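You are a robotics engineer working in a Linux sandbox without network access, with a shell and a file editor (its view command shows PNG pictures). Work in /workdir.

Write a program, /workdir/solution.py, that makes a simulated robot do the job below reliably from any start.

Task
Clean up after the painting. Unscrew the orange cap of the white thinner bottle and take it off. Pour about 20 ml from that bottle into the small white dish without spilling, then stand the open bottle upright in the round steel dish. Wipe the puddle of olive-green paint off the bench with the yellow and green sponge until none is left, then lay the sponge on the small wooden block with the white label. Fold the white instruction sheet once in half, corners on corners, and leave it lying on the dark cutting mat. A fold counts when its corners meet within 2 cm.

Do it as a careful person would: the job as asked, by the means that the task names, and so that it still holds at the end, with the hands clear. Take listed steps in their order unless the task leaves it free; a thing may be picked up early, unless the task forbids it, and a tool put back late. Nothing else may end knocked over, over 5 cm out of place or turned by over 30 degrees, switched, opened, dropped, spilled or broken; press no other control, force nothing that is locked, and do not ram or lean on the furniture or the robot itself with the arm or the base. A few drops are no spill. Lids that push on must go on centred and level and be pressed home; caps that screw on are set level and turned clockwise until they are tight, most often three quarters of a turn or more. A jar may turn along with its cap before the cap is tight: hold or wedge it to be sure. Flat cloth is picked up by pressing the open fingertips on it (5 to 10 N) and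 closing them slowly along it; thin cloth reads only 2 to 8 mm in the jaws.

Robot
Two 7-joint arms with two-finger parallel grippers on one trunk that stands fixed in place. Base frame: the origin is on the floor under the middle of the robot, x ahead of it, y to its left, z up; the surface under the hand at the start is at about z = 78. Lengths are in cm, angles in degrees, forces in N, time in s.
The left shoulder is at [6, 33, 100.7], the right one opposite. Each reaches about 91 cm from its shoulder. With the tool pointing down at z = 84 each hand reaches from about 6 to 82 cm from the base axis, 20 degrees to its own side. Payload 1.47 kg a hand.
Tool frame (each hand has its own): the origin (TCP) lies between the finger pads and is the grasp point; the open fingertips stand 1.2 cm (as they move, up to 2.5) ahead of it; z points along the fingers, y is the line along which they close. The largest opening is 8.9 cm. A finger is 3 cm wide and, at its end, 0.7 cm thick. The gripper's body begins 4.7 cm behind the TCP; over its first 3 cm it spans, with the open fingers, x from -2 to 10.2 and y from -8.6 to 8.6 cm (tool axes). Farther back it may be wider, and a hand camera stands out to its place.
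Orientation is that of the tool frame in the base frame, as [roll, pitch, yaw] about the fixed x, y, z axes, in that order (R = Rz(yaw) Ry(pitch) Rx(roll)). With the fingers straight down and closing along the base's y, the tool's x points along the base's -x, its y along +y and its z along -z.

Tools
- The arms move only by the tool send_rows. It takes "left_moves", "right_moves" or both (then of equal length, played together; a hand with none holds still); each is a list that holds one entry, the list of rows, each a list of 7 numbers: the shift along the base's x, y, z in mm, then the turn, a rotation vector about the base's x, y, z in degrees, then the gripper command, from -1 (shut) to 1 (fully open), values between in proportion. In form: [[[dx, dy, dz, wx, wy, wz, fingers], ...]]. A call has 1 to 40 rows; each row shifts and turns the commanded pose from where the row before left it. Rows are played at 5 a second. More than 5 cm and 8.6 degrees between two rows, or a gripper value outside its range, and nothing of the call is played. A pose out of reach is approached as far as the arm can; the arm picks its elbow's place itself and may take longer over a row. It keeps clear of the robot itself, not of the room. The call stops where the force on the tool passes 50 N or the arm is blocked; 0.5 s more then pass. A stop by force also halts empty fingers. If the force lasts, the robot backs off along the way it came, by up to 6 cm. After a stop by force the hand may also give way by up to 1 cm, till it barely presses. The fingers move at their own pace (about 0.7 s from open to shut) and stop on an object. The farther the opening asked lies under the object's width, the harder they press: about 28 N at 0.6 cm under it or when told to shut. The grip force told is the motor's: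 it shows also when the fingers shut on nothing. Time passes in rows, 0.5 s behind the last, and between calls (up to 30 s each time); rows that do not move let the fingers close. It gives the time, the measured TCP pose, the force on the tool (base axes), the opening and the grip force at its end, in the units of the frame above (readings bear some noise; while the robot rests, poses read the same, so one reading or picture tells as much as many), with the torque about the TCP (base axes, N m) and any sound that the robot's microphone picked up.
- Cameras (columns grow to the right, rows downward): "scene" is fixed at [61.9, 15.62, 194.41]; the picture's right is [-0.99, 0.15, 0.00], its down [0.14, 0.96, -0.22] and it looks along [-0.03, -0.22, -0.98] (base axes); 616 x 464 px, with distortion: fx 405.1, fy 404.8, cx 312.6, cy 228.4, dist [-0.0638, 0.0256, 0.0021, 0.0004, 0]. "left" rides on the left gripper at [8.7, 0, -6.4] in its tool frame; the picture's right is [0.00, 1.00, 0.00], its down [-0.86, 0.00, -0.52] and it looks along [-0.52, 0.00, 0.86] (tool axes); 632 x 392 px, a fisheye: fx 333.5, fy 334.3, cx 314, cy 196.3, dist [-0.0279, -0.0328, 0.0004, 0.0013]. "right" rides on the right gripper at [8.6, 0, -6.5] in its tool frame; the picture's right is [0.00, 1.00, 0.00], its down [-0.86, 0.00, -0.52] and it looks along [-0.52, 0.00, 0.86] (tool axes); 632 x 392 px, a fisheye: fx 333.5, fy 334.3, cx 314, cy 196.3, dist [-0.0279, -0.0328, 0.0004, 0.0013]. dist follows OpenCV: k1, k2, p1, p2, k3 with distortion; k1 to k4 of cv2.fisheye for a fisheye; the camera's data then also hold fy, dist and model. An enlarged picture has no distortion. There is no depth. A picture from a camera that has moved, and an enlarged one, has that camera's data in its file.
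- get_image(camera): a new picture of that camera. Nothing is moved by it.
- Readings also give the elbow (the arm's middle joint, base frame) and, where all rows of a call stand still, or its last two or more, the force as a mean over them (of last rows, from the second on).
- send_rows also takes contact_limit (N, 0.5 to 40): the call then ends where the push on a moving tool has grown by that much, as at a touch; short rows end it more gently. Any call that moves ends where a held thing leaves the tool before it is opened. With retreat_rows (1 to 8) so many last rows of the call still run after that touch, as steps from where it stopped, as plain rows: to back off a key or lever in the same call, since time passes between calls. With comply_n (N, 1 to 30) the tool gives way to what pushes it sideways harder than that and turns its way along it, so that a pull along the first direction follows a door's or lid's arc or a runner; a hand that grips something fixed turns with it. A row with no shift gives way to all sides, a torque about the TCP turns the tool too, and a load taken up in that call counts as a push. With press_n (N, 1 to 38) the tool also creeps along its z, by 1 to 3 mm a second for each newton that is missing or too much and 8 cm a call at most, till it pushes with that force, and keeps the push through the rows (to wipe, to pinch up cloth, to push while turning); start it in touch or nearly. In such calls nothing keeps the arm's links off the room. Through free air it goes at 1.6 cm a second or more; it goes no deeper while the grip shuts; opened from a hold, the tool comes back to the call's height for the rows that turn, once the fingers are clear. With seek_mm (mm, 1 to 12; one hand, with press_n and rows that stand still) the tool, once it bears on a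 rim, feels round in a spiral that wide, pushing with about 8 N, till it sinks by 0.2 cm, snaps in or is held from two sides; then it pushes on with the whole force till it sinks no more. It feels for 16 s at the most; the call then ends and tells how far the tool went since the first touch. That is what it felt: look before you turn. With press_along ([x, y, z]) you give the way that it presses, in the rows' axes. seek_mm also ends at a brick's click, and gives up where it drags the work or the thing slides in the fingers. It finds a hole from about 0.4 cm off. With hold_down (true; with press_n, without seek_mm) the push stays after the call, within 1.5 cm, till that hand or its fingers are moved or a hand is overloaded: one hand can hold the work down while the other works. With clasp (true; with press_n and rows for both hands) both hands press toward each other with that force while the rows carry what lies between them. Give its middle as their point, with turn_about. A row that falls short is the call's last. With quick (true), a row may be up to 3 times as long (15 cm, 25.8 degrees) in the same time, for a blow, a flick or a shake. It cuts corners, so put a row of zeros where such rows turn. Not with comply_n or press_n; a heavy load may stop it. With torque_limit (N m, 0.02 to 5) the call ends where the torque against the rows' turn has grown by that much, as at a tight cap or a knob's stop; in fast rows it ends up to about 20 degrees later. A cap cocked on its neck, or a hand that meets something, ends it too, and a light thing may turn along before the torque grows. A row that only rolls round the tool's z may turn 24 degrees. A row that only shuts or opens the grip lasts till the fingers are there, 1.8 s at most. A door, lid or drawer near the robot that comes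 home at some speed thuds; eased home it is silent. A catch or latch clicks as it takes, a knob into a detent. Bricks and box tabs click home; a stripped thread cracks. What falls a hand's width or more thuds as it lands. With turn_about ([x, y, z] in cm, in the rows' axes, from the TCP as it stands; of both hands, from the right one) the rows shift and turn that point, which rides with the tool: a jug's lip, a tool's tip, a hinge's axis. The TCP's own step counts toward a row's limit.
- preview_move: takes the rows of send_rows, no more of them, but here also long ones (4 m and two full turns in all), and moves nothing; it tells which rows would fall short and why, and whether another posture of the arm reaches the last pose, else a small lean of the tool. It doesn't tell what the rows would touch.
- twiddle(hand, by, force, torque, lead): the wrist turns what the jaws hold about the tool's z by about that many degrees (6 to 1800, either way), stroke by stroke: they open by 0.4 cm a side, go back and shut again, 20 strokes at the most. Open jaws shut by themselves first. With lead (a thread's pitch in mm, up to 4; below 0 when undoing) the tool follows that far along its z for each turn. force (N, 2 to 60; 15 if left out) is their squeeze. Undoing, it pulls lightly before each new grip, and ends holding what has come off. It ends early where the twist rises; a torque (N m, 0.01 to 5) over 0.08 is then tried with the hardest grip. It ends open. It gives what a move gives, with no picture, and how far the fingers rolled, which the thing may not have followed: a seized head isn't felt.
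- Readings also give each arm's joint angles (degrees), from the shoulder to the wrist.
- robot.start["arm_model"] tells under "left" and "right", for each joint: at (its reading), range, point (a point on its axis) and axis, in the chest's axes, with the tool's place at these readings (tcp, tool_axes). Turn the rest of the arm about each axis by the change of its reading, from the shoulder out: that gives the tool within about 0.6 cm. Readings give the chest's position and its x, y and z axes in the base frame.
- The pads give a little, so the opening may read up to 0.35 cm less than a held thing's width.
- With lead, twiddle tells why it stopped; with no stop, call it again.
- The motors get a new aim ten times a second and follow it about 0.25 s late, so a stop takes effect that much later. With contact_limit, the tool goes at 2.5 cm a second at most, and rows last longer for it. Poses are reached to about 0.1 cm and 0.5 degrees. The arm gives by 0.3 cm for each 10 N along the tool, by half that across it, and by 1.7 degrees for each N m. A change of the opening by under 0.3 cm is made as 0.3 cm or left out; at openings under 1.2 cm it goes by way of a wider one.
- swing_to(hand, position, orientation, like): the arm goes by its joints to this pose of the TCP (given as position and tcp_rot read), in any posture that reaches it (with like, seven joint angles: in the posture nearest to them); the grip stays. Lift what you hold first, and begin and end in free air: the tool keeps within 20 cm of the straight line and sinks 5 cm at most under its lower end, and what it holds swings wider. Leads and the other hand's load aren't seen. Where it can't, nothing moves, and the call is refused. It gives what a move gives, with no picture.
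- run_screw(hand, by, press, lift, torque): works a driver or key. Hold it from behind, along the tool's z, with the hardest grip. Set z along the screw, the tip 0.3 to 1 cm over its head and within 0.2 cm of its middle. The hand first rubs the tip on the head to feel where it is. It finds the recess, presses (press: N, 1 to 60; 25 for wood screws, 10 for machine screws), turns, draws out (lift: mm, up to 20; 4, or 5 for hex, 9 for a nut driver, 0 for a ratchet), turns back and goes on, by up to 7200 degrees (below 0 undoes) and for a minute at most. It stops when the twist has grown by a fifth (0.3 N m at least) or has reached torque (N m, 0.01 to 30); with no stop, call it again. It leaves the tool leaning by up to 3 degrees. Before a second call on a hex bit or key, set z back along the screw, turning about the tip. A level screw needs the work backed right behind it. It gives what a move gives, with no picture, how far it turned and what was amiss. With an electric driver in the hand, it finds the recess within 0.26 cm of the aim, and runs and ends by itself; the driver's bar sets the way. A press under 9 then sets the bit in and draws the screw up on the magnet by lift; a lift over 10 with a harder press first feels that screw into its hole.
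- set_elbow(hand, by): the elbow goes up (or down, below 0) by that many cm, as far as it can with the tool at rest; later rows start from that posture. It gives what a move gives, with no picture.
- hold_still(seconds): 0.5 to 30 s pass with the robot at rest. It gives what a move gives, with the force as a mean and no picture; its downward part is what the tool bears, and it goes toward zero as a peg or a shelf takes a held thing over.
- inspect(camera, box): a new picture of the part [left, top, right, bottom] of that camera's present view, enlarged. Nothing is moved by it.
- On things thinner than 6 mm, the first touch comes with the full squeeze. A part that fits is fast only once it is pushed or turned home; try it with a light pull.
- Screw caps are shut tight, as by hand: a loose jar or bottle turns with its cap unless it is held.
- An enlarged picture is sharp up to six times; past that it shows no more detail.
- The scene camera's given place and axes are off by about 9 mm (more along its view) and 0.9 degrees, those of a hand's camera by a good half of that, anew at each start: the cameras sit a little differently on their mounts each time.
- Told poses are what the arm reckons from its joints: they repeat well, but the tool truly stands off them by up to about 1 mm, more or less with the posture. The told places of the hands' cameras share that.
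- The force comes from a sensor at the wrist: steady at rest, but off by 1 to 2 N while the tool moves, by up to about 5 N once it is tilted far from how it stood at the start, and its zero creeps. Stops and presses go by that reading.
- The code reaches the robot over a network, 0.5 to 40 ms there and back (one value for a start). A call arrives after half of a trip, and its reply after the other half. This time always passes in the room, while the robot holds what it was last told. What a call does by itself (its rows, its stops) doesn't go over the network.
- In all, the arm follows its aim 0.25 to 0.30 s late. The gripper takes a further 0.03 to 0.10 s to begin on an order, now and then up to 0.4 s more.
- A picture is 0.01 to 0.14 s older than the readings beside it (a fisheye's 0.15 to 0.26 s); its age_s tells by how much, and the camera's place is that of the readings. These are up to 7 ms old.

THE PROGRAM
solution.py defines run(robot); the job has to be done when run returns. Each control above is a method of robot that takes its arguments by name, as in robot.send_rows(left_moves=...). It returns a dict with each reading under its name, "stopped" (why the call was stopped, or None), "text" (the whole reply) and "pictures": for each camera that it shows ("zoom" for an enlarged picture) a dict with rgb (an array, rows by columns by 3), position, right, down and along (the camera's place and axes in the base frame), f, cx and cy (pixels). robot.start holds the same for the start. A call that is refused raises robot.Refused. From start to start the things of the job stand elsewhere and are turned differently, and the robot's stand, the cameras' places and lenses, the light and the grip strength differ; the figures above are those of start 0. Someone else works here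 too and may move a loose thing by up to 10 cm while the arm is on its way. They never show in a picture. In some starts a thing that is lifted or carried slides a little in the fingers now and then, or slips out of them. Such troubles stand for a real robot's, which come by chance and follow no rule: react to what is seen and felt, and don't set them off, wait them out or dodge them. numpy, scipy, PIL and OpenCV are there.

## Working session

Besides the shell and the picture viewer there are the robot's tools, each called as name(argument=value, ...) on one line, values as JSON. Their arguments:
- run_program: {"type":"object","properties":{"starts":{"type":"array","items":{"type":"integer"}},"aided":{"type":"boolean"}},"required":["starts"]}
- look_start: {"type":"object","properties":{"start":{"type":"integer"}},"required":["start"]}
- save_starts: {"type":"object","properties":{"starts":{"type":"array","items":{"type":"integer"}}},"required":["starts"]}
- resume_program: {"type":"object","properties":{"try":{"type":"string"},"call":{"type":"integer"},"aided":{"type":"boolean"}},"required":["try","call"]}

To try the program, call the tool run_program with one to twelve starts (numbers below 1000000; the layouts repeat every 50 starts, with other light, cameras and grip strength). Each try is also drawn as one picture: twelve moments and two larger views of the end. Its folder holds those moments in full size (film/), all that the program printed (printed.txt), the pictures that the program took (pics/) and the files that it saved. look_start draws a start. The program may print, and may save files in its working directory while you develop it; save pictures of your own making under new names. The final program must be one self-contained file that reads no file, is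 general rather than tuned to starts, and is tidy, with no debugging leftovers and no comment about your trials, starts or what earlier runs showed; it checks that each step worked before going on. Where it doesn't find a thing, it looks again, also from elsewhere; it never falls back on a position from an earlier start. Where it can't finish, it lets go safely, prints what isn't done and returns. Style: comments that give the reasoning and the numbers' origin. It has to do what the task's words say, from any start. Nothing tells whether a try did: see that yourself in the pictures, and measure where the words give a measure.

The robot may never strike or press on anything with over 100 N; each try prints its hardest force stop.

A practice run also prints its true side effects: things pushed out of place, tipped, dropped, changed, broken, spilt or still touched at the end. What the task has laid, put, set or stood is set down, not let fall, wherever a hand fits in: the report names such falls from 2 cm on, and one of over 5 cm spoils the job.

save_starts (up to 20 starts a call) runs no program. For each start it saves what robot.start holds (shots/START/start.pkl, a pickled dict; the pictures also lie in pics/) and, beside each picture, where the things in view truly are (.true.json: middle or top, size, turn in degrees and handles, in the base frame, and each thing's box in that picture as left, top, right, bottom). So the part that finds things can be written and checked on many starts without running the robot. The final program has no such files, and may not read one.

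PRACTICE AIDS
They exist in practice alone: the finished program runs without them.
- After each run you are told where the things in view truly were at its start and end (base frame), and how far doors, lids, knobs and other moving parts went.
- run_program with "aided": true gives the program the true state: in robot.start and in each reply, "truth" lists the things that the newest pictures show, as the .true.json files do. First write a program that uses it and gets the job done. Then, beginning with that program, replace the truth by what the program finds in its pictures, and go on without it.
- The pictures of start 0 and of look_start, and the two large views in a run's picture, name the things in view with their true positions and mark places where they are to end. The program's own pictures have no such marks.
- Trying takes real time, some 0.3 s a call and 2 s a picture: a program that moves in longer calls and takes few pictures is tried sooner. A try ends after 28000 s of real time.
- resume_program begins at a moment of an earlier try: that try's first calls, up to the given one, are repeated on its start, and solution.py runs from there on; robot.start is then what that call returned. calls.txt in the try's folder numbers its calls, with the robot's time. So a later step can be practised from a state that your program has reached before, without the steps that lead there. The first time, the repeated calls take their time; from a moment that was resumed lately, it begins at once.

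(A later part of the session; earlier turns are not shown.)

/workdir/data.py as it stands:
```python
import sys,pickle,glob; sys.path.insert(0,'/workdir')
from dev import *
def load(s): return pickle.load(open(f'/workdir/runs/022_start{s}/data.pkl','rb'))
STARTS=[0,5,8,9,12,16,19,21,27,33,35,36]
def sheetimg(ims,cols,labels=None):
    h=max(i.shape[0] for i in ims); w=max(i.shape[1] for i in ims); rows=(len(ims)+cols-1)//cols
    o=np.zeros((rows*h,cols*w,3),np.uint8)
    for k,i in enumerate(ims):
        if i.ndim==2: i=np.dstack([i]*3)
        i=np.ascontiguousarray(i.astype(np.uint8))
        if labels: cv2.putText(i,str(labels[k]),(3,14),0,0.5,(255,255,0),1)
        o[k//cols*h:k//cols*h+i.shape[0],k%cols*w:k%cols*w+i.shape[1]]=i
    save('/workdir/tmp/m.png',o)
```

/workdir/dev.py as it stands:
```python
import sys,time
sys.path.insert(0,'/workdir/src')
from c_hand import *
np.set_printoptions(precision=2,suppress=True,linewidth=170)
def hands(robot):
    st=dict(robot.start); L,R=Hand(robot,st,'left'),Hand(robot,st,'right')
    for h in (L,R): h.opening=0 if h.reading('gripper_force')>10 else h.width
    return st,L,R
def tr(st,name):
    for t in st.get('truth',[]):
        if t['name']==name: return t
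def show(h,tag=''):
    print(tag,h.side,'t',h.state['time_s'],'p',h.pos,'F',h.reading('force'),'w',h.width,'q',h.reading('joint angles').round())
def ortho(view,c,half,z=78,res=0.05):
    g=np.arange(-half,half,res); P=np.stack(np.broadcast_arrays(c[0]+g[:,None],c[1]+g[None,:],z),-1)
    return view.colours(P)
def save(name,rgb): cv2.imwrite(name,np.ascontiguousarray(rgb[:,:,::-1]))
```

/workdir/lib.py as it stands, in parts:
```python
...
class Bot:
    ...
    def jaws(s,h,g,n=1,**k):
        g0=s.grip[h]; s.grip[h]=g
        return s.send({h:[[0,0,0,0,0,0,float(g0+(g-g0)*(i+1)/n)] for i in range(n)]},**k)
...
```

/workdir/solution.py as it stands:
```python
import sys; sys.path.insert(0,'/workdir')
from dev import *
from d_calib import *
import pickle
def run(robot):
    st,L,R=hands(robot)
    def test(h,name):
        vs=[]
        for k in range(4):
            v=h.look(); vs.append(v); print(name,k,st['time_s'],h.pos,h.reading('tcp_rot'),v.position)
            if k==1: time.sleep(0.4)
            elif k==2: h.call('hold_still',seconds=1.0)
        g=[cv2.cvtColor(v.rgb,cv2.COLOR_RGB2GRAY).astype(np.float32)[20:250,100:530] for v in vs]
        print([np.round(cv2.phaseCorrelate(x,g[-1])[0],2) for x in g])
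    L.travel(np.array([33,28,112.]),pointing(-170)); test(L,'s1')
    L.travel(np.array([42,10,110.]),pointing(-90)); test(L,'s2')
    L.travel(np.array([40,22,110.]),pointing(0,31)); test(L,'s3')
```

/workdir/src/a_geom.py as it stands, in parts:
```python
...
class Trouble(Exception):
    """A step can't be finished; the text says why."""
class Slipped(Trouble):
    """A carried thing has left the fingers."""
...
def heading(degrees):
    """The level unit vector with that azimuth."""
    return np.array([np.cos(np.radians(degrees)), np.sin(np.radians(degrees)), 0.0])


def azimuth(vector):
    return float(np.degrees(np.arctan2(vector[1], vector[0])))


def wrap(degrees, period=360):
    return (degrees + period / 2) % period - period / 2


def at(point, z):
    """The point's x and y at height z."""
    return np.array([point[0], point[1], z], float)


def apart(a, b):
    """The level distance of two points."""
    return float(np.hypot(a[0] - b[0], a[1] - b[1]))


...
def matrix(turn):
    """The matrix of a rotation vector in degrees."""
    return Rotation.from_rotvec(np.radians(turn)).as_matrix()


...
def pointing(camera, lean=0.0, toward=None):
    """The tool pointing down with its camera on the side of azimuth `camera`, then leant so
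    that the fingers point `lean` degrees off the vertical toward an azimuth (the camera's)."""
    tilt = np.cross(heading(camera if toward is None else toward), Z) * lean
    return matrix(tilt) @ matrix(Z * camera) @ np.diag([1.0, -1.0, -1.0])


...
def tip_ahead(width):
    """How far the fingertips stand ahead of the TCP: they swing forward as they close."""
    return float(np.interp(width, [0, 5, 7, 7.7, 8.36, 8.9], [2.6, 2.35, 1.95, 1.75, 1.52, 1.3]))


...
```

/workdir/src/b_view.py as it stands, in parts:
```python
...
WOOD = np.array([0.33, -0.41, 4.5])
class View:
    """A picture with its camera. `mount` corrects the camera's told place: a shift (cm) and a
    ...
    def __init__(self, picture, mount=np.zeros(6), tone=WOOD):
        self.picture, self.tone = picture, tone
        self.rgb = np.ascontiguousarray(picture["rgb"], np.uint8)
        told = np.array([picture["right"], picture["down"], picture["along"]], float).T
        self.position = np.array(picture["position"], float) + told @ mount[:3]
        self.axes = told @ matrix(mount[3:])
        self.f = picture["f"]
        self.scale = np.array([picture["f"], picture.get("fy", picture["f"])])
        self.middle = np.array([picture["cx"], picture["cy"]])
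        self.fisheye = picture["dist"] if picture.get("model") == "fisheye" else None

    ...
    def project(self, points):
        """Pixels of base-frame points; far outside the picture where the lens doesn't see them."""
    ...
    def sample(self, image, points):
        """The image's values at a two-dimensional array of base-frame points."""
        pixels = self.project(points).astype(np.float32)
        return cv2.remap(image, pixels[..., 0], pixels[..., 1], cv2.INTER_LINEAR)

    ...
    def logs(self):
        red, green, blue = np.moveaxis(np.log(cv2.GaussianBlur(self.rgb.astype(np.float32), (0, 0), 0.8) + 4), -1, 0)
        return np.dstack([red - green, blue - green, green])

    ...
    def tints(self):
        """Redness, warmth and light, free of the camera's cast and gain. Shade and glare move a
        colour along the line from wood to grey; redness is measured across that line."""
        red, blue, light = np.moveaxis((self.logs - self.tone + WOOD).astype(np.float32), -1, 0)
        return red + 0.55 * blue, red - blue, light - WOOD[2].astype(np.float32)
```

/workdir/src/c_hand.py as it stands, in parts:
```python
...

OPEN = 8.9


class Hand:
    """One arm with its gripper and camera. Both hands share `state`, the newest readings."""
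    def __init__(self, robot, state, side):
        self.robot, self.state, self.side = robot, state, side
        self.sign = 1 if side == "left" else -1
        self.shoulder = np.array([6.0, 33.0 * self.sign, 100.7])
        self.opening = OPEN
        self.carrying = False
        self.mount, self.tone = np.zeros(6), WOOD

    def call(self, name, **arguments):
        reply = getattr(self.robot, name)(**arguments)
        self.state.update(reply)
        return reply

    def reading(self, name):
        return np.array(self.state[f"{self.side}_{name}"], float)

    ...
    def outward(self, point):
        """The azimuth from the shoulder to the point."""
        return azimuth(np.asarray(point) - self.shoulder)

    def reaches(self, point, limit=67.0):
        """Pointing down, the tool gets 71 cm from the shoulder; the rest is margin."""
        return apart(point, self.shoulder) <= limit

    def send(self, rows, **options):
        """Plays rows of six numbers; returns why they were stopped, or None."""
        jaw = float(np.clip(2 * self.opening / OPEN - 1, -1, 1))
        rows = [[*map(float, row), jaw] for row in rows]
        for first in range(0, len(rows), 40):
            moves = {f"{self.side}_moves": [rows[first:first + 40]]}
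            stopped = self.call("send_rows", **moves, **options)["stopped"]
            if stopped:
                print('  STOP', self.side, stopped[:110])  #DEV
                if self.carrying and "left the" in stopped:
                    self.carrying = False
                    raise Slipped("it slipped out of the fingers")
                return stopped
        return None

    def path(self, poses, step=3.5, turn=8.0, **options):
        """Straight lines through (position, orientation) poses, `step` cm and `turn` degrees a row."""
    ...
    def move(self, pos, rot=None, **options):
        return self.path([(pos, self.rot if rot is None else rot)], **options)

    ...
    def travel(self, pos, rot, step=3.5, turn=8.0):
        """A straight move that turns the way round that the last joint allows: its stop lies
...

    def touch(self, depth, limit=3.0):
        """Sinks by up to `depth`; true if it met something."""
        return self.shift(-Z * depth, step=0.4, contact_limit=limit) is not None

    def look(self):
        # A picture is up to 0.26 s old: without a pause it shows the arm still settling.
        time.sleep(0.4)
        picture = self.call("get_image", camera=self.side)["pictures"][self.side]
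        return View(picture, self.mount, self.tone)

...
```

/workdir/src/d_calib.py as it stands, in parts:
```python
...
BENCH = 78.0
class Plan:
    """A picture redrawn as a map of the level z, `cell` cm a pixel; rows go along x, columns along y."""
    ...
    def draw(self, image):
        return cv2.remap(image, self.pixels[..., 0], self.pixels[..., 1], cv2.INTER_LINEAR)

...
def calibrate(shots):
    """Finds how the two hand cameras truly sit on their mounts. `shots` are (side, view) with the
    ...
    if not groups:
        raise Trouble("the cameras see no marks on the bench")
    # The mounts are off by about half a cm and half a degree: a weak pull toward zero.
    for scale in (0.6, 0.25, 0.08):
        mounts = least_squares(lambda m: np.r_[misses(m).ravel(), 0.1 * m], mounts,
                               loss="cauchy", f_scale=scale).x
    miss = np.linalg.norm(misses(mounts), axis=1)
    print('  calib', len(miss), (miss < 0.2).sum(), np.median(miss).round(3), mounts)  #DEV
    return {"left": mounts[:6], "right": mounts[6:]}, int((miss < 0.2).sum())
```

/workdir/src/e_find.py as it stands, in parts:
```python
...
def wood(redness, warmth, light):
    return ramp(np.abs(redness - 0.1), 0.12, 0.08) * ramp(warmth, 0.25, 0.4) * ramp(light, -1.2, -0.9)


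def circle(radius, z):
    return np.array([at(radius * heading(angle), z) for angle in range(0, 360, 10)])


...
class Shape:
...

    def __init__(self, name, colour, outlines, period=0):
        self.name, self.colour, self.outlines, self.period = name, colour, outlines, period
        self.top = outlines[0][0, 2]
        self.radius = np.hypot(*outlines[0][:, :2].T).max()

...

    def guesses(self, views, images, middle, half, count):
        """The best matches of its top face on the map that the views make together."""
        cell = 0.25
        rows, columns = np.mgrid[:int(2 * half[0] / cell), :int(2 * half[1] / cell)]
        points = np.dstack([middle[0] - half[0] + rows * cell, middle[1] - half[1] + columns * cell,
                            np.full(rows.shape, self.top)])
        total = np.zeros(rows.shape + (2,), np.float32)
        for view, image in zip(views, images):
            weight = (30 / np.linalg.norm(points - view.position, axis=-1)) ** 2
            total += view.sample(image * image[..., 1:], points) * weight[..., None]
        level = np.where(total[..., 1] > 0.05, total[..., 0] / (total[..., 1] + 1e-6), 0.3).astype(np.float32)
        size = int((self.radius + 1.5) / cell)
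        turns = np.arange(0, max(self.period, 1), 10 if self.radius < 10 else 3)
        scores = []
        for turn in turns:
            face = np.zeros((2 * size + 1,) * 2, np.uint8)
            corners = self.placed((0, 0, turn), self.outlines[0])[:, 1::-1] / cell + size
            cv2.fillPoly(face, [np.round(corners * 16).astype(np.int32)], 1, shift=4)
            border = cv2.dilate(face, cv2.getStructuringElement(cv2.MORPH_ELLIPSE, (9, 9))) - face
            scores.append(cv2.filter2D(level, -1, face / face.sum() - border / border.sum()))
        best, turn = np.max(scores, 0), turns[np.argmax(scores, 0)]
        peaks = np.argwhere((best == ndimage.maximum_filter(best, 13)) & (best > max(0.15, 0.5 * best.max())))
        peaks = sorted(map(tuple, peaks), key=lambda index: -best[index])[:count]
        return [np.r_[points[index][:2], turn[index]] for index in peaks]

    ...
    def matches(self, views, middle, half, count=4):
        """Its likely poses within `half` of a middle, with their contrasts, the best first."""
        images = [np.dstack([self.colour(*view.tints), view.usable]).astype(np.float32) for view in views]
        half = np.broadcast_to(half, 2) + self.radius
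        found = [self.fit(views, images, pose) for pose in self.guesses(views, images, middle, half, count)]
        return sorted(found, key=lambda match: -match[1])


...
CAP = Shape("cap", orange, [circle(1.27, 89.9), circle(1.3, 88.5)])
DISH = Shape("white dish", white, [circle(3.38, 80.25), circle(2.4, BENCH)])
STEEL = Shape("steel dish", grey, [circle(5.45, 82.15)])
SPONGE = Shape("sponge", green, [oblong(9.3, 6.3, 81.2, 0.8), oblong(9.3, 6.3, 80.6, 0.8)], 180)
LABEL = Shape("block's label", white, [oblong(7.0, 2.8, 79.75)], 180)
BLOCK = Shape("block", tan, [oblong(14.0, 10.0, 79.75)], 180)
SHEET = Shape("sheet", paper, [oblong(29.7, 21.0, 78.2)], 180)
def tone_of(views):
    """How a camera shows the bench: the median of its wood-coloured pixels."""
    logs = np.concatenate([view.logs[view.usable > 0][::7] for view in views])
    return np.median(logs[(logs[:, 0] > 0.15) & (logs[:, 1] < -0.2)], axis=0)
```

```bash
cd /workdir && python - <<'EOF'
from data import *
A=pickle.load(open('tmp/alltruth.pkl','rb'))
for s in STARTS:
    P,T=load(s)
    for n in T:
        if n in A[s] and 'centre' in T[n] and apart(T[n]['centre'],A[s][n]['centre'])>0.15: print(s,n,A[s][n]['centre'],T[n]['centre'])
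    print(s,[P[h+'_start']['position'].round() if hasattr(P[h+'_start']['position'],'round') else np.round(P[h+'_start']['position']) for h in ('left','right')])
EOF
ls runs/021_*/ runs/023_start19
```

```text
0 [array([ 29.,  11., 116.]), array([ 31., -24., 112.])]
5 [array([ 28.,  14., 118.]), array([ 26., -18., 119.])]
8 [array([ 35.,  16., 111.]), array([ 29., -10., 113.])]
9 [array([ 30.,   3., 112.]), array([ 40., -45., 117.])]
12 [array([ 29.,  11., 118.]), array([ 33., -29., 110.])]
16 [array([ 29.,  12., 119.]), array([ 31., -24., 115.])]
19 [array([ 27.,  16., 116.]), array([ 28., -14., 115.])]
21 [array([ 35.,  16., 111.]), array([ 32., -22., 112.])]
27 [array([ 23.,   3., 121.]), array([ 25., -32., 120.])]
33 [array([ 23.,   5., 120.]), array([ 28., -28., 118.])]
35 [array([ 32.,  22., 115.]), array([ 37.,  -8., 111.])]
36 [array([ 33.,  21., 112.]), array([ 30.,  -7., 118.])]
runs/021_start3/:
calls.txt
film
film.png
o0.png
o1.png
o2.png
o3.png
pics
printed.txt
solution.py

runs/023_start19:
calls.txt
film
film.png
pics
printed.txt
solution.py
```

```bash
cd /workdir && cat runs/017_start4/solution.py; tail -25 runs/017_start4/printed.txt | cut -c1-220
```

```text
import sys; sys.path.insert(0,'/workdir')
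from dev import *
def run(robot):
    t0=time.time()
    st,L,R=hands(robot)
    T={t['name']:t for t in st['truth']}
    c=np.array(T['thinner cap']['centre']); d=at(T['white mixing dish']['centre'],78)
    L.travel(np.array([35,35,108.]),pointing(-90))
    R.opening=7
    R.travel(at(c,100),pointing(90)); R.move(at(c,85.9),step=2); print(R.grip(0)); R.shift(Z*4,step=2)
    spot=np.array([34,-2,0.]); R.travel(at(spot,89.9),pointing(90)); R.move(at(spot,86.7),step=1.5); print(R.touch(2,2)); show(R); R.grip(7); R.rise(100)
    R.travel(np.array([38,-35,108.]),pointing(44)); v=R.look(); c=np.array(tr(st,'thinner cap')['centre']); print(c)
    # dish from the side
    for P,Q in [(d+[-12,0,13],pointing(0,60)),(d+[0,-12,13],pointing(90,60))]:
        try: R.travel(P,Q); R.zoom(R.look(),d+Z,5)
        except Trouble as e: print(e)
    R.travel(np.array([42,-25,108.]),pointing(44,30))
    L.opening=5.5; L.travel(at(c,100),pointing(-45)); L.move(at(c,90.6),step=2); print(L.grip(0)); L.rise(104,step=2.5)
    G=np.array([52,12,98.]); L.travel(G+Z*7.1,pointing(-45)); H=pointing(44,90)
    R.opening=OPEN; R.travel(G-H[:,2]*9+Z*2,pointing(44,50)); R.travel(G-H[:,2]*7,H); show(R); R.look(); R.move(G,H,step=1.5); print(R.grip(0)); show(R)
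    r=L.call('twiddle',hand='left',by=-720,force=30,torque=1.5,lead=-3); print(r['stopped']); show(L)
    L.shift(Z*3,step=1.5); L.travel(np.array([33,8,100.]),pointing(-45)); L.move(np.array([33,8,81.]),step=3); print(L.touch(2,2)); show(L); L.grip(4.5); L.rise(100); L.travel(np.array([40,35,108.]),pointing(-45))
    R.zoom(R.look(),G+Z*6,2.5)
    D=apart(d,R.shoulder); a=R.outward(d)+np.degrees(np.arccos(np.clip((D*D+27**2-35**2)/(2*D*27),-1,1)))
    lip=np.array([6.1,0,1.0])
    def pose(th,z=None):
        Q=pointing(a,90-th); z=z or 84+11.6*max(0,np.cos(np.radians(th))-np.cos(np.radians(80)))
        return at(d-heading(a)*0.4,z)-Q@lip,Q
    R.travel(G,pointing(44,40),turn=5); show(R); R.travel(*pose(50,98),step=2.5,turn=5); show(R); R.path([pose(50),pose(60),pose(70)],step=2,turn=3); show(R)
    print('real',time.time()-t0)
    v=R.look(); R.zoom(v,d+Z*2,4.2)
    for th in np.arange(73,90,2.):
        R.path([pose(th)],turn=1); R.call('hold_still',seconds=5); v.position=v.position; v=R.look(); R.zoom(v,d+Z*2,4.2); print(th,st['right_mean force'],'real',time.time()-t0)
    R.path([pose(70),pose(60),pose(50),pose(50,98)],step=2,turn=4); R.travel(G,pointing(44,40),step=2.5,turn=5); R.travel(G,H,turn=5); show(R); R.zoom(R.look(),G+Z*6,2.5)
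    print(tr(st,'thinner bottle'))
    L.opening=4.5; L.travel(G+Z*12,pointing(44)); L.move(G+Z*7.1,step=1.5); print(L.grip(0)); show(L); R.grip(OPEN); R.move(G-H[:,2]*7,step=2); R.travel(np.array([42,-25,108.]),pointing(44))
    L.look(); s=np.array((tr(st,'steel parts dish') or T['steel parts dish'])['centre'])
    L.travel(at(s,100),pointing(44),step=2.5); L.move(at(s,91.6),step=2); print(L.touch(2,2)); show(L); L.grip(5); L.rise(102); L.look(); print(tr(st,'thinner bottle'),'real',time.time()-t0)
 left t 97.1 p [ 52.    11.96 105.58] F [ 0.1  0.  -0.1] w 3.88 q [ 6.  5. 19. 97. -2. 78. 16.]
  STOP left stopped in row 1 (left hand): the force on the tool changed by as much as was asked (hand on the other arm); t
True
 left t 102.1 p [33.13  7.94 94.29] F [0.  0.  0.4] w 2.6 q [ 17. -21.  24. 140.  10.  58. -10.]
 right t 109.4 p [52.07 11.99 98.05] F [-0.8  1.1 -1.8] w 4.24 q [ 64.  13. -20. 117.  16.  10. -12.]
 right t 114.3 p [ 42.35 -36.34  94.9 ] F [-0.6  1.8 -1.9] w 4.24 q [ 30. -35. -52. 149.  17.  48. -92.]
 right t 117.5 p [ 42.1  -37.04  84.81] F [-0.1  0.7 -1.5] w 4.24 q [ 35. -17. -52. 153.  12.  34. -88.]
real 159.26424407958984
73.0 [-0.01, 0.53, -1.34] real 169.13680458068848
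75.0 [-0.14, 0.39, -1.33] real 176.51611876487732
77.0 [0.07, 0.44, -1.27] real 185.75058102607727
79.0 [0.17, 0.15, -1.17] real 196.41651248931885
81.0 [0.19, -0.03, -1.35] real 206.65601325035095
83.0 [0.04, 0.03, -1.43] real 216.36095261573792
85.0 [-0.03, -0.24, -1.09] real 227.05871772766113
87.0 [0.04, -0.1, -1.22] real 236.93026876449585
89.0 [0.0, -0.43, -1.35] real 246.72421169281006
 right t 189.3 p [51.83 12.01 97.95] F [-2.3  3.  -1.9] w 4.24 q [ 29.  39.  19. 125.  -0. -73. -12.]
{'name': 'thinner bottle', 'centre': [51.8, 12.0, 97.9], 'size': [4.4, 4.4, 11.6], 'yaw': 44.0, 'tilt': 6, 'foot_top_z': [91.9, 103.9]}
2.04
 left t 194.9 p [ 51.97  12.02 105.07] F [-0.8  0.8  0.2] w 2.04 q [ 8.  6. 18. 97. -2. 78. 70.]
  STOP left stopped in row 2 (left hand): the force on the tool changed by as much as was asked; the commanded pose now li
True
 left t 205.3 p [43.13 20.18 92.43] F [0.8 0.4 0.7] w 2.04 q [  5. -13.  14. 138.   4.  54.  60.]
{'name': 'thinner bottle', 'centre': [43.2, 20.4, 85.2], 'size': [4.4, 4.4, 11.6], 'yaw': 44.0, 'tilt': 0, 'foot_top_z': [79.4, 91.0]} real 292.31168246269226
```

```bash
cd /workdir && python - <<'EOF'
s=open('src/c_hand.py').read()
i=s.index("    def look(self):")
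s=s[:i]+'''    def picture(self, name, **arguments):
        # A picture is up to 0.26 s old: without a pause it shows the arm still settling.
        time.sleep(0.4)
        pictures = self.call(name, camera=self.side, **arguments)["pictures"]
        return View(pictures.get("zoom") or pictures[self.side], self.mount, self.tone)

    def look(self):
        return self.picture("get_image")

    def zoom(self, point, radius):
        """An enlarged picture of what lies within `radius` cm of a point."""
        first, first_pos, first_rot = self.first_sight
        point = first_pos + first_rot @ self.rot.T @ (point - self.pos)
        height, width = first.rgb.shape[:2]
        half = min(np.arctan(radius / np.linalg.norm(point - first.position)) * first.f, height / 2)
        u, v = np.clip(first.project(point), half, [width - half, height - half])
        return self.picture("inspect", box=[int(u - half), int(v - half), int(u + half), int(v + half)])

    def park(self):
        """Out to its own side, clear of the other arm's work and high above the bench."""
        self.rise(CLEAR)
        self.travel(np.array([34.0, 50.0 * self.sign, 108.0]), pointing(0))
'''
s=s.replace('''        self.mount, self.tone = np.zeros(6), WOOD
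''','''        self.mount, self.tone = np.zeros(6), WOOD
        self.first_sight = View(state["pictures"][side]), self.pos, self.rot
''')
s=s.replace("OPEN = 8.9\n","""OPEN = 8.9
CLEAR = 98.0  # at this height the fingers pass 4 cm over the bottle, the tallest thing on the bench
""")
s=s.replace('''        self.state.update(reply)
''','''        self.state.update(reply)
        if self.carrying and "left the" in (reply.get("stopped") or ""):
            self.carrying = False
            raise Slipped("it slipped out of the fingers")
''').replace('''                if self.carrying and "left the" in stopped:
                    self.carrying = False
                    raise Slipped("it slipped out of the fingers")
''','')
s=s.replace('''    def touch(self''','''    def hold(self, opening, width):
        """Closes on a thing; true if the jaws then stand within 0.5 cm of its width."""
        self.carrying = abs(self.grip(opening) - width) < 0.5
        return self.carrying

    def release(self, opening):
        self.carrying = False
        self.grip(opening)

    def touch(self''')
open('src/c_hand.py','w').write(s)
s=open('src/b_view.py').read()
s=s.replace("self.picture, self.tone = picture, tone","self.picture, self.tone = picture, tone")
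open('src/b_view.py','w').write(s)
s=open('src/e_find.py').read()
s=s.replace('''    def __init__(self, name, colour, outlines, period=0):
        self.name, self.colour, self.outlines, self.period = name, colour, outlines, period
''','''    def __init__(self, name, colour, outlines, period=0):
        self.name, self.colour, self.outlines, self.period = name, colour, outlines, period
''')
s=s.replace('''    def guesses(self''','''    def images(self, views):
        return [np.dstack([self.colour(*view.tints), view.usable]).astype(np.float32) for view in views]

    def guesses(self''')
s=s.replace('''        images = [np.dstack([self.colour(*view.tints), view.usable]).astype(np.float32) for view in views]
        half =''','''        images = self.images(views)
        half =''')
open('src/e_find.py','w').write(s)
EOF
cat > src/f_room.py <<'EOF'
from e_find import *
from c_hand import *


# ---------------------------------------------------------- what stands where

FOUND = 0.22  # the least outline contrast that counts as the thing; a clear view gives about 0.6

# What each thing takes up: half length, half width, corner radius and top.
ROOM_TAKEN = {CAP: (0, 0, 2.2, 89.9), DISH: (0, 0, 3.4, 80.3), STEEL: (0, 0, 5.5, 82.2),
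              SPONGE: (4.2, 2.7, 0.5, 81.2), BLOCK: (7, 5, 0, 79.8), SHEET: (14.85, 10.5, 0, 78.4)}


def hand_points(pos, rot, width):
    """Points on the gripper's outside: fingers, knuckles, body and camera."""
    side, tip = width / 2, tip_ahead(width)
    half = [(x, y, z) for x in (-1.5, 1.5) for y, z in
            ((side, tip), (side + 0.8, tip), (side + 1.5, -2.0), (6.3 + 0.26 * width, -5.0))]
    half += [(x, y, -7.0) for x in (-3.8, 0, 3.8) for y in (0, 3.0, 6.0)]
    half += [(x, 2.0, z) for x in (7.0, 10.2) for z in (-4.7, -8.0)]
    return pos + np.vstack([half, np.multiply(half, [1, -1, 1])]) @ rot.T


class Room:
    """Where the things are, as last seen, and where the bench is bare."""

    def __init__(self):
        self.poses, self.lookalikes, self.taken = {}, {}, dict(ROOM_TAKEN)
        self.bench = self.bare = None

    def map_bench(self, views):
        plans = [Plan(view, (48, 0), (32, 62), BENCH, 0.5) for view in views]
        votes = sum(plan.seen * plan.draw(wood(*view.tints)) for plan, view in zip(plans, views))
        self.bench = plans[0].points
        bare = votes > 0.5 * sum(plan.seen for plan in plans) + 0.01
        self.bare = ndimage.binary_closing(bare, np.ones((3, 3)))  # closes the joints between planks

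    def learn(self, shape, views, middle=(48, 0), half=(28, 56)):
        """Searches the views for a thing; true if it is there."""
        matches = (LABEL if shape is BLOCK else shape).matches(views, middle, half)
        others = self.lookalikes.get(shape, [])
        matches = [(pose, score) for pose, score in matches
                   if score > FOUND and all(apart(pose, other) > 4 for other in others)]
        if not matches:
            return False
        pose = matches[0][0]
        if shape is BLOCK:
            # The label lies across one end, 5 cm from the middle; the block's tan tells which end.
            ends = [np.r_[pose[:2] + 5 * heading(pose[2] + side)[:2], pose[2] + side] for side in (-90, 90)]
            images = BLOCK.images(views)
            pose = max(ends, key=lambda end: sum(BLOCK.contrast(end, view, image)[0]
                                                 for view, image in zip(views, images)))
        if shape not in self.poses:
            self.lookalikes[shape] = [other for other, _ in matches[1:] if apart(other, matches[0][0]) > 7]
        self.poses[shape] = pose
        print('  found', shape.name, pose, [round(s, 2) for _, s in matches])  #DEV
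        return True

    def refind(self, shape, views):
        """Looks for a thing where it was, then as far round as someone may have moved it."""
        return any(self.learn(shape, views, self.poses[shape], half) for half in
                   ((7, 17) if shape is BLOCK else (1.5, 12)))

    def gaps(self, shape, points):
        """The level distance of points from a thing's outline; below 0 over it."""
        *half, radius, _ = self.taken[shape]
        pose = self.poses[shape]
        out = np.abs((points - at(pose, 0)) @ matrix(Z * pose[2]))[..., :2] - half
        return np.linalg.norm(np.maximum(out, 0), axis=-1) + np.minimum(out.max(-1), 0) - radius

    def clearance(self, points, without=()):
        """How near the points come to any thing but those named."""
        nearest = np.inf
        for shape in self.poses:
            if shape not in without:
                gaps, over = self.gaps(shape, points), points[..., 2] - self.taken[shape][3]
                nearest = min(nearest, np.where(over > 0, np.hypot(np.maximum(gaps, 0), over), gaps).min())
        return nearest

    def highest(self, points, margin, without=()):
        """The highest top within `margin` of the points, seen from above."""
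        return max([BENCH] + [self.taken[shape][3] for shape in self.poses
                              if shape not in without and self.gaps(shape, points).min() < margin])

    def free_spot(self, radius, cost, without=()):
        """The cheapest spot with that much bare bench round it, or else nearly that much."""
        free = self.bare.copy()
        for shape in self.poses:
            gaps = self.gaps(shape, self.bench)
            free = free | (gaps < 1.5) if shape in without else free
        for shape in self.poses:
            if shape not in without:
                free &= self.gaps(shape, self.bench) > 0
        # The floor looks like the bench, so keep behind the line that the things stand on.
        free &= self.bench[..., 0] > min(pose[0] for pose in self.poses.values()) - 2
        room = ndimage.distance_transform_edt(free) * 0.5
        costs = cost(self.bench) + 10 * np.maximum(radius - room, 0) + np.where(room > radius - 1.5, 0, np.inf)
        if not np.isfinite(costs.min()):
            raise Trouble("there is no free place on the bench")
        return self.bench[np.unravel_index(np.argmin(costs), costs.shape)]
EOF
cat > src/g_liquid.py <<'EOF'
from f_room import *


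# ------------------------------------------------- the bottle's mouth and the dish

MOUTH = 0.97  # inner radius of the neck


def find_mouth(view, pos, rot):
    """Fits the open mouth, dark inside its white ring. `pos` is where it is expected, and the x
    of `rot` the bottle's axis; it may have slid and tipped in the plane of x and z, as between
    jaws. Returns its middle and axes, or None if it isn't there."""
    light = cv2.GaussianBlur(view.logs[..., 2], (0, 0), 1.0)
    ring = circle(1, 0)[:, [2, 0, 1]]

    def placed(change):
        return pos + rot @ change[:3], rot @ matrix(Y * change[3])

    def contrast(middles, axes, gaps=(0.02, 0.045)):
        def brightness(radius):
            return view.sample(light, np.atleast_2d(middles)[:, None] + radius * ring @ axes.T)
        return np.mean([np.clip(brightness(MOUTH + gap) - brightness(MOUTH - 2 * gap), -0.2, 0.7).mean(1)
                        for gap in gaps], 0)

    shifts = np.mgrid[-1.6:1.61:0.1, -0.2:0.21:0.1, -1.2:1.21:0.06].reshape(3, -1).T
    tips = np.arange(-16, 17, 4)
    scores = np.array([contrast(pos + shifts @ rot.T, rot @ matrix(Y * tip), [0.05]) for tip in tips])
    tip, shift = np.unravel_index(np.argmax(scores), scores.shape)
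    start = np.r_[shifts[shift], tips[tip]]
    fit = minimize(lambda change: -contrast(*placed(change))[0], start, method="Nelder-Mead", options={
        "initial_simplex": np.vstack([start, start + np.diag([0.1, 0.05, 0.05, 2])]), "xatol": 0.005, "fatol": 1})
    print('  mouth', fit.x, round(-fit.fun, 2))  #DEV
    return placed(fit.x) if -fit.fun > 0.25 else None


# The dish's inside, measured on enlarged pictures: depth under the rim and radius, in cm.
WALL_DEPTH, WALL_RADIUS = [0.0, 1.66, 1.89], [3.24, 2.75, 2.1]


def volume_at(depth):
    """The ml in the dish when the surface lies that deep under the rim."""
    depths = np.linspace(min(depth, WALL_DEPTH[-1]), WALL_DEPTH[-1], 60)
    return float(np.mean(np.pi * np.interp(depths, WALL_DEPTH, WALL_RADIUS) ** 2) * (depths[-1] - depths[0]))


def find_rim(view, pose):
    """The middle of the dish's rim. Its size in the picture gives its distance, so that the
    thinner's depth is measured against the rim itself."""
    whiteness = view.tints[1]
    rays, radii = circle(1, 0), np.linspace(3.0, 3.75, 76)
    middle = at(pose, DISH.top)
    points = middle + rays[:, None] * radii[:, None]
    rise = np.diff(cv2.blur(view.sample(whiteness, points), (3, 1)), axis=1)
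    inside = view.sample(view.usable, points).min(1) > 0.99
    sharp = inside & (rise.max(1) > 0.035)
    if sharp.sum() < 12:
        return None
    edge = (points[np.arange(len(rays)), rise.argmax(1)] + rays * 0.005)[sharp]
    x, y, radius = least_squares(lambda c: np.hypot(edge[:, 0] - c[0], edge[:, 1] - c[1]) - c[2],
                                 [*middle[:2], DISH.radius], loss="cauchy", f_scale=0.02).x
    return view.position + (np.array([x, y, DISH.top]) - view.position) * DISH.radius / radius


def wall_tint(view, rim, away):
    """The thinner's blue-green tint down the dish's wall and in across its floor, on the side that
    the bottle doesn't hide: the depths, and the tint at each for a fan of directions."""
    depths = np.arange(0.12, 2.2, 0.01)
    radii = np.interp(depths, [*WALL_DEPTH, 2.2], [*WALL_RADIUS, 1.2])
    rays = np.array([heading(away + turn) for turn in range(-100, 101, 4)])
    points = rim + rays[:, None] * radii[:, None] - Z * np.minimum(depths, WALL_DEPTH[-1])[:, None]
    tint = view.sample(-view.logs[..., 0], points)
    return depths, np.where(view.sample(view.usable, points) > 0.99, tint, np.nan)
EOF
cat > src/h_job.py <<'EOF'
from g_liquid import *


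# --------------------------------------------------------------------- the job

# Where the hands meet: both reach it, and the right one can point level there.
MEETING, APPROACH = np.array([52.0, 12.0, 98.0]), 44.0
BOTTLE_HEIGHT = 11.6


class Job:

    def __init__(self, robot):
        state = dict(robot.start)
        self.left, self.right = Hand(robot, state, "left"), Hand(robot, state, "right")
        self.room = Room()
        self.mouth = np.array([6.1, 0.0, 0.0]), np.eye(3)  # in the right tool's frame

    def other(self, hand):
        return self.right if hand is self.left else self.left

    # ---- looking

    def survey(self):
        """Looks over the bench from three sides with each hand, fits the cameras and finds the things."""
        hands = self.left, self.right
        shots = [(hand.side, hand.first_sight[0]) for hand in hands]
        for hand in hands:
            hand.travel(np.array([33.0, 28.0 * hand.sign, 112.0]), pointing(-170 * hand.sign))
            shots.append((hand.side, hand.look()))
        for hand in hands:
            for pos, rot in (([42.0, 10.0 * hand.sign, 110.0], pointing(-90 * hand.sign)),
                             ([40.0, 22.0 * hand.sign, 110.0], pointing(0, 31))):
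                hand.travel(np.array(pos), rot)
                shots.append((hand.side, hand.look()))
            hand.park()
        mounts = calibrate(shots)
        views = []
        for hand in hands:
            own = [view for side, view in shots if side == hand.side]
            hand.mount, hand.tone = mounts[hand.side], tone_of(own)
            views += [View(view.picture, hand.mount, hand.tone) for view in own]
        self.room.map_bench(views)
        for shape in ROOM_TAKEN:
            self.room.learn(shape, views)

    def place_of(self, shape):
        """The thing's pose; if it hasn't been seen yet, the free hands look from other places."""
        if shape not in self.room.poses:
            views = []
            for hand in self.left, self.right:
                if not hand.carrying:
                    for y in 44.0, 24.0, 4.0:
                        hand.travel(np.array([34.0, y * hand.sign, 108.0]), pointing(0, 10))
                        views.append(hand.look())
                    hand.park()
            if not self.room.learn(shape, views):
                raise Trouble(f"the {shape.name} can't be found")
        return self.room.poses[shape]

    def spot(self, hand, shape):
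        """Finds the thing anew from where the hand is; failing that, from higher up on either side."""
        old, pos, rot = self.room.poses[shape], hand.pos, hand.rot
        views = [hand.look()]
        if self.room.refind(shape, views):
            return self.room.poses[shape]
        hand.rise(108)
        for side in 1, -1:
            camera = hand.outward(old) + 70 * side
            hand.travel(at(pos, 108), pointing(camera, 8) if not hand.carrying else pointing(camera))
            views.append(hand.look())
        if not self.room.refind(shape, views[1:]):
            raise Trouble(f"the {shape.name} is no longer where it was")
        hand.travel(at(pos, 108), rot)
        return self.room.poses[shape]

    # ---- taking and setting down

    def roomiest(self, hand, pos, cameras, opening, without):
        """Of the given sides for the camera, the one that leaves the gripper most room. Among
        roomy ones, that which keeps the last joint nearest to the middle of its range."""
        def merit(camera):
            room = self.room.clearance(hand_points(pos, pointing(camera), opening), without)
            twist = abs(wrap(camera - hand.outward(pos)))
            return min(room, 2.5) - twist / 180 - 10 * (twist > 165)
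        return pointing(max(cameras, key=merit))

    def take(self, hand, shape, z, opening, squeeze, width, cameras):
        """Takes a thing from above with the TCP at height z. False if it lies out of that hand's reach."""
        hover = max(shape.top + 6.5, 94.0)
        for _ in range(5):
            pose = self.place_of(shape)
            if not hand.reaches(pose):
                hand.rise(CLEAR)
                return False
            rot = self.roomiest(hand, at(pose, z), cameras(pose), opening, [shape])
            hand.opening = opening
            if apart(hand.pos, pose) > 2:
                hand.rise(CLEAR)
                hand.travel(at(pose, CLEAR), rot)
            hand.travel(at(pose, hover), rot)
            seen = self.spot(hand, shape)
            if apart(seen, pose) > 1.5 or shape.period and abs(wrap(seen[2] - pose[2], shape.period)) > 10:
                continue
            rot = self.roomiest(hand, at(seen, z), cameras(seen), opening, [shape])
            hand.travel(at(seen, hover - 2), rot)
            if not hand.move(at(seen, z), step=0.5, contact_limit=4) and hand.hold(squeeze, width):
                return True
            hand.release(opening)
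            hand.move(at(seen, hover), step=2)
        raise Trouble(f"the {shape.name} can't be gripped")

    def set_down(self, hand, spot, z, opening):
        """Lowers the load till it bears, which it should at height z, and lets go. If it meets
        something sooner it is lifted again, and the result is false."""
        hand.move(at(spot, z + 2.5), step=2)
        touched = hand.touch(4.0, limit=2.5)
        print('  set down', touched, hand.pos[2] - z)  #DEV
        if not touched or hand.pos[2] > z + 1.3:
            hand.shift(Z * 5, step=2)
            return False
        hand.release(opening)
        hand.shift(Z * 3, step=1.5)
        hand.rise(CLEAR)
        return True

    def carry(self, hand, spot, rot, underside, radius, shape):
        """Carries a load, whose underside hangs that far under the TCP, just over what is in its way."""
        way = np.linspace(hand.pos, at(spot, hand.pos[2]), 40)
        z = self.room.highest(way, radius + 2, [shape]) + 1.5 + underside
        for pos in way[::4]:
            while self.room.clearance(hand_points(at(pos, z), rot, hand.width), [shape]) < 5 and z < CLEAR:
                z += 1
        hand.rise(z, step=2)
        hand.travel(at(spot, max(z, hand.pos[2])), rot, step=2.5, turn=6)

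    def middle_spot(self, shape, radius):
        """A free spot that both hands reach well, near to where the thing lies."""
        def cost(points):
            spans = [np.linalg.norm((points - hand.shoulder)[..., :2], axis=-1) for hand in (self.left, self.right)]
            near = np.linalg.norm(points[..., :2] - self.room.poses[shape][:2], axis=-1)
            return near + 5 * np.maximum(np.maximum(*spans) - 61, 0)
        return self.room.free_spot(radius, cost, [shape])

    # ---- the bottle

    def bring_bottle(self):
        """The right hand moves the bottle into the left one's reach."""
        right, grip = self.right, 85.9  # the fingers on the straight part, the cap 0.7 cm under the palm
        self.left.park()
        if not self.take(right, CAP, grip, 7.5, 0, 4.35, lambda pose: range(0, 360, 15)):
            raise Trouble("the bottle is out of reach")
        spot = self.middle_spot(CAP, 5)
        rot = self.roomiest(right, at(spot, grip), range(0, 360, 15), 7.5, [CAP])
        self.carry(right, spot, rot, grip - BENCH, 2.2, CAP)
        if not self.set_down(right, spot, grip, 7.5):
            raise Trouble("the bottle can't be set down")
        self.room.poses[CAP] = at(spot, 0)
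        right.park()

    def uncap(self):
        """The left hand lifts the bottle by its cap; the right one holds it while the left unscrews."""
        left, right = self.left, self.right
        for _ in range(3):
            if self.take(left, CAP, 90.6, 5.5, 0, 2.56, lambda pose: [APPROACH - 90]):
                break
            self.bring_bottle()
        else:
            raise Trouble("the bottle stays out of reach")
        over = MEETING + 7.1 * Z  # the right hand then grips 5.5 cm above the bottom, at the middle
        left.rise(over[2] - 6, step=2.5)
        left.travel(over, pointing(APPROACH - 90), step=2.5)
        del self.room.poses[CAP]
        level, ahead = pointing(APPROACH, 90), heading(APPROACH)
        right.opening = OPEN
        right.travel(np.array([42.0, -25.0, 108.0]), pointing(APPROACH, 30))
        right.travel(MEETING - 9 * ahead + 2 * Z, pointing(APPROACH, 50))
        right.travel(MEETING - 7 * ahead, level)
        right.move(MEETING, level, step=1.5)
        if not right.hold(0, 4.35):
            raise Trouble("the right hand doesn't get hold of the bottle")
        left.carrying = False
        for _ in range(8):
            # Short turns keep the left camera away from the right one.
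            why = left.call("twiddle", hand="left", by=-150, force=30, torque=1.5, lead=-3)["stopped"] or ""
            print('  twiddle', why[:80], left.width, left.reading("force"), right.reading("force"))  #DEV
            if "come off" in why:
                break
        else:
            raise Trouble("the cap doesn't come off")
        left.opening, left.carrying = 0, True
        left.shift(3 * Z, step=1)

    def put_cap_aside(self):
        left = self.left

        def cost(points):
            # Far enough to the left to keep the two arms apart.
            return np.linalg.norm(points[..., :2] - [40, 45], axis=-1) + np.where(points[..., 1] > 22, 0, np.inf)

        spot = self.room.free_spot(8, cost)
        rot = self.roomiest(left, at(spot, 80.6), range(-45, 46, 15), 4.5, [])
        left.travel(at(spot, CLEAR + 4), rot)
        if not self.set_down(left, spot, 80.5, 4.5):
            raise Trouble("the cap can't be set down")
        self.room.poses[CAP], self.room.taken[CAP] = at(spot, 0), (0, 0, 1.3, 79.5)
        left.park()

    def see_mouth(self, view=None):
        """Notes how the open bottle sits in the right hand; it can slide in the jaws."""
        right = self.right
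        pos, rot = right.pos + right.rot @ self.mouth[0], right.rot @ self.mouth[1]
        found = find_mouth(view or right.zoom(pos, 3), pos, rot)
        if found is None:
            raise Trouble("the bottle's open mouth isn't in sight")
        self.mouth = right.rot.T @ (found[0] - right.pos), right.rot.T @ found[1]

    def holding(self, mouth, way, tilt):
        """The right hand's pose that has the bottle's mouth there, tilted that far toward an azimuth."""
        tipped = np.degrees(np.arctan2(-self.mouth[1][2, 0], self.mouth[1][0, 0]))
        rot = pointing(way, 90 - tilt - tipped)
        return mouth - rot @ self.mouth[0], rot

    def pouring(self, tilt, lift=0.0, aside=0.0):
        """The pose that pours into the dish at that tilt."""
        right, dish = self.right, at(self.room.poses[DISH], 0)
        # The wrist, 27 cm behind the lip as the hand comes in level, has to stay 35 cm from the shoulder.
        span = apart(dish, right.shoulder)
        way = right.outward(dish) + np.degrees(np.arccos(np.clip((span ** 2 + 27 ** 2 - 35 ** 2) / (54 * span), -1, 1)))
        sin, cos = np.sin(np.radians(tilt)), np.cos(np.radians(tilt))
        # The stream leaves the lip a little forward, so the lip stays 0.4 cm short of the middle.
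        lip = dish - 0.4 * heading(way) + aside * heading(way + 90)
        under = self.room.highest(lip - np.outer(range(4, 13), heading(way)), 3, [DISH])
        lip[2] = max(84.0, max(under, 79.8) + 1 + BOTTLE_HEIGHT * cos + 1.2 * sin) + lift
        return self.holding(lip + MOUTH * (Z * sin - heading(way) * cos), way, tilt), way

    def pour(self):
        right = self.right
        self.place_of(DISH)
        self.see_mouth()
        right.travel(MEETING, pointing(APPROACH, 45), turn=5)
        for _ in range(4):
            before = self.room.poses[DISH]
            right.travel(*self.pouring(45, lift=4, aside=9)[0], step=2.5, turn=5)
            if not self.room.refind(DISH, [right.look()]):
                raise Trouble("the white dish is no longer where it was")
            if apart(before, self.room.poses[DISH]) < 3:
                break
        right.travel(*self.pouring(45, lift=2)[0], step=2.5, turn=5)
        import pickle; log = []  #DEV
        for tilt in [55, 62, 66, 70, 72, 74, 76, 78, 80, 81.5, 83, 84.5, 86, 87.5, 89]:
            pose, way = self.pouring(tilt)
            right.move(*pose, step=1.5, turn=2)
            time.sleep(2)
            view = right.zoom(at(self.room.poses[DISH], DISH.top), 4.8)
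            self.see_mouth(view)
            self.room.refind(DISH, [view])
            log.append((tilt, way, view.picture, right.mount, right.tone, self.room.poses[DISH], self.mouth, right.pos, right.rot))  #DEV
            pickle.dump(log, open('pour.pkl', 'wb'))  #DEV
            rim = find_rim(view, self.room.poses[DISH])
            depths, tint = wall_tint(view, rim, way)
            profile = np.nanmedian(tint, 0)
            step = profile[6:] - profile[:-6]
            print('  tilt', tilt, rim, step.max().round(3), depths[step.argmax() + 3].round(2), round(volume_at(depths[step.argmax() + 3]), 1))
            if step.max() > 0.04 and volume_at(depths[step.argmax() + 3]) > 22:
                break
        right.path([self.pouring(t)[0] for t in (tilt - 10, 60, 45)] + [self.pouring(45, lift=6)[0]], step=2, turn=4)

    def stand_bottle(self):
        """The left hand takes the open bottle by its neck and stands it in the steel dish."""
        left, right = self.left, self.right
        self.place_of(STEEL)
        mouth = MEETING + 6.1 * Z
        right.travel(MEETING, pointing(APPROACH, 45), step=2.5, turn=5)
        right.travel(*self.holding(mouth, APPROACH, 0), turn=5)
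        self.see_mouth()
        right.move(*self.holding(mouth, APPROACH, 0), step=1)
        left.opening = 4.5
        left.travel(mouth + 6 * Z, pointing(APPROACH))
        left.move(mouth + Z, step=1.5)  # the fingertips then cover the neck's 1.5 cm
        if not left.hold(0, 2.05):
            raise Trouble("the left hand doesn't get hold of the neck")
        right.release(OPEN)
        right.shift(-7 * heading(APPROACH), step=2)
        right.travel(np.array([42.0, -25.0, 108.0]), pointing(APPROACH))
        right.park()
        z = 79.4 + BOTTLE_HEIGHT + 1  # the dish's floor is raised by 1.4 cm
        for _ in range(4):
            pose = self.room.poses[STEEL]
            camera = left.outward(pose) - 30
            # The hanging bottle hides what is under it, so the dish is first brought under the camera.
            left.travel(at(pose, z + 5) - 8 * heading(camera), pointing(camera), step=2.5, turn=6)
            seen = self.spot(left, STEEL)
            if apart(seen, pose) > 2:
                continue
            left.move(at(seen, z + 5), step=2)
            if self.set_down(left, seen, z, 5):
                break
        else:
            raise Trouble("the bottle can't be stood in the steel dish")
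        self.room.taken[STEEL] = ROOM_TAKEN[STEEL]
        mouth = at(seen, z - 1)
        if find_mouth(left.zoom(mouth, 3.5), mouth, pointing(camera, 90)) is None:
            raise Trouble("the bottle doesn't stand upright in the steel dish")
        left.park()
EOF
python - <<'EOF'
s=open('/workdir/src/d_calib.py').read()
s=s.replace('''    return {"left": mounts[:6], "right": mounts[6:]}, int((miss < 0.2).sum())''','''    return {"left": mounts[:6], "right": mounts[6:]}''')
open('/workdir/src/d_calib.py','w').write(s)
EOF
cat > solution.py <<'EOF'
import sys; sys.path.insert(0,'/workdir')
from dev import *
from h_job import *
import pickle
def run(robot):
    t0=time.time(); j=Job(robot)
    for step in (j.survey,j.uncap,j.put_cap_aside,j.pour,j.stand_bottle):
        step(); print(step.__name__,'sim',j.left.state['time_s'],'real',round(time.time()-t0))
        if step==j.survey: pickle.dump({h.side:(h.mount,h.tone) for h in (j.left,j.right)},open('cal.pkl','wb'))
EOF
python -c "import solution"
```

```text
(no output)
```

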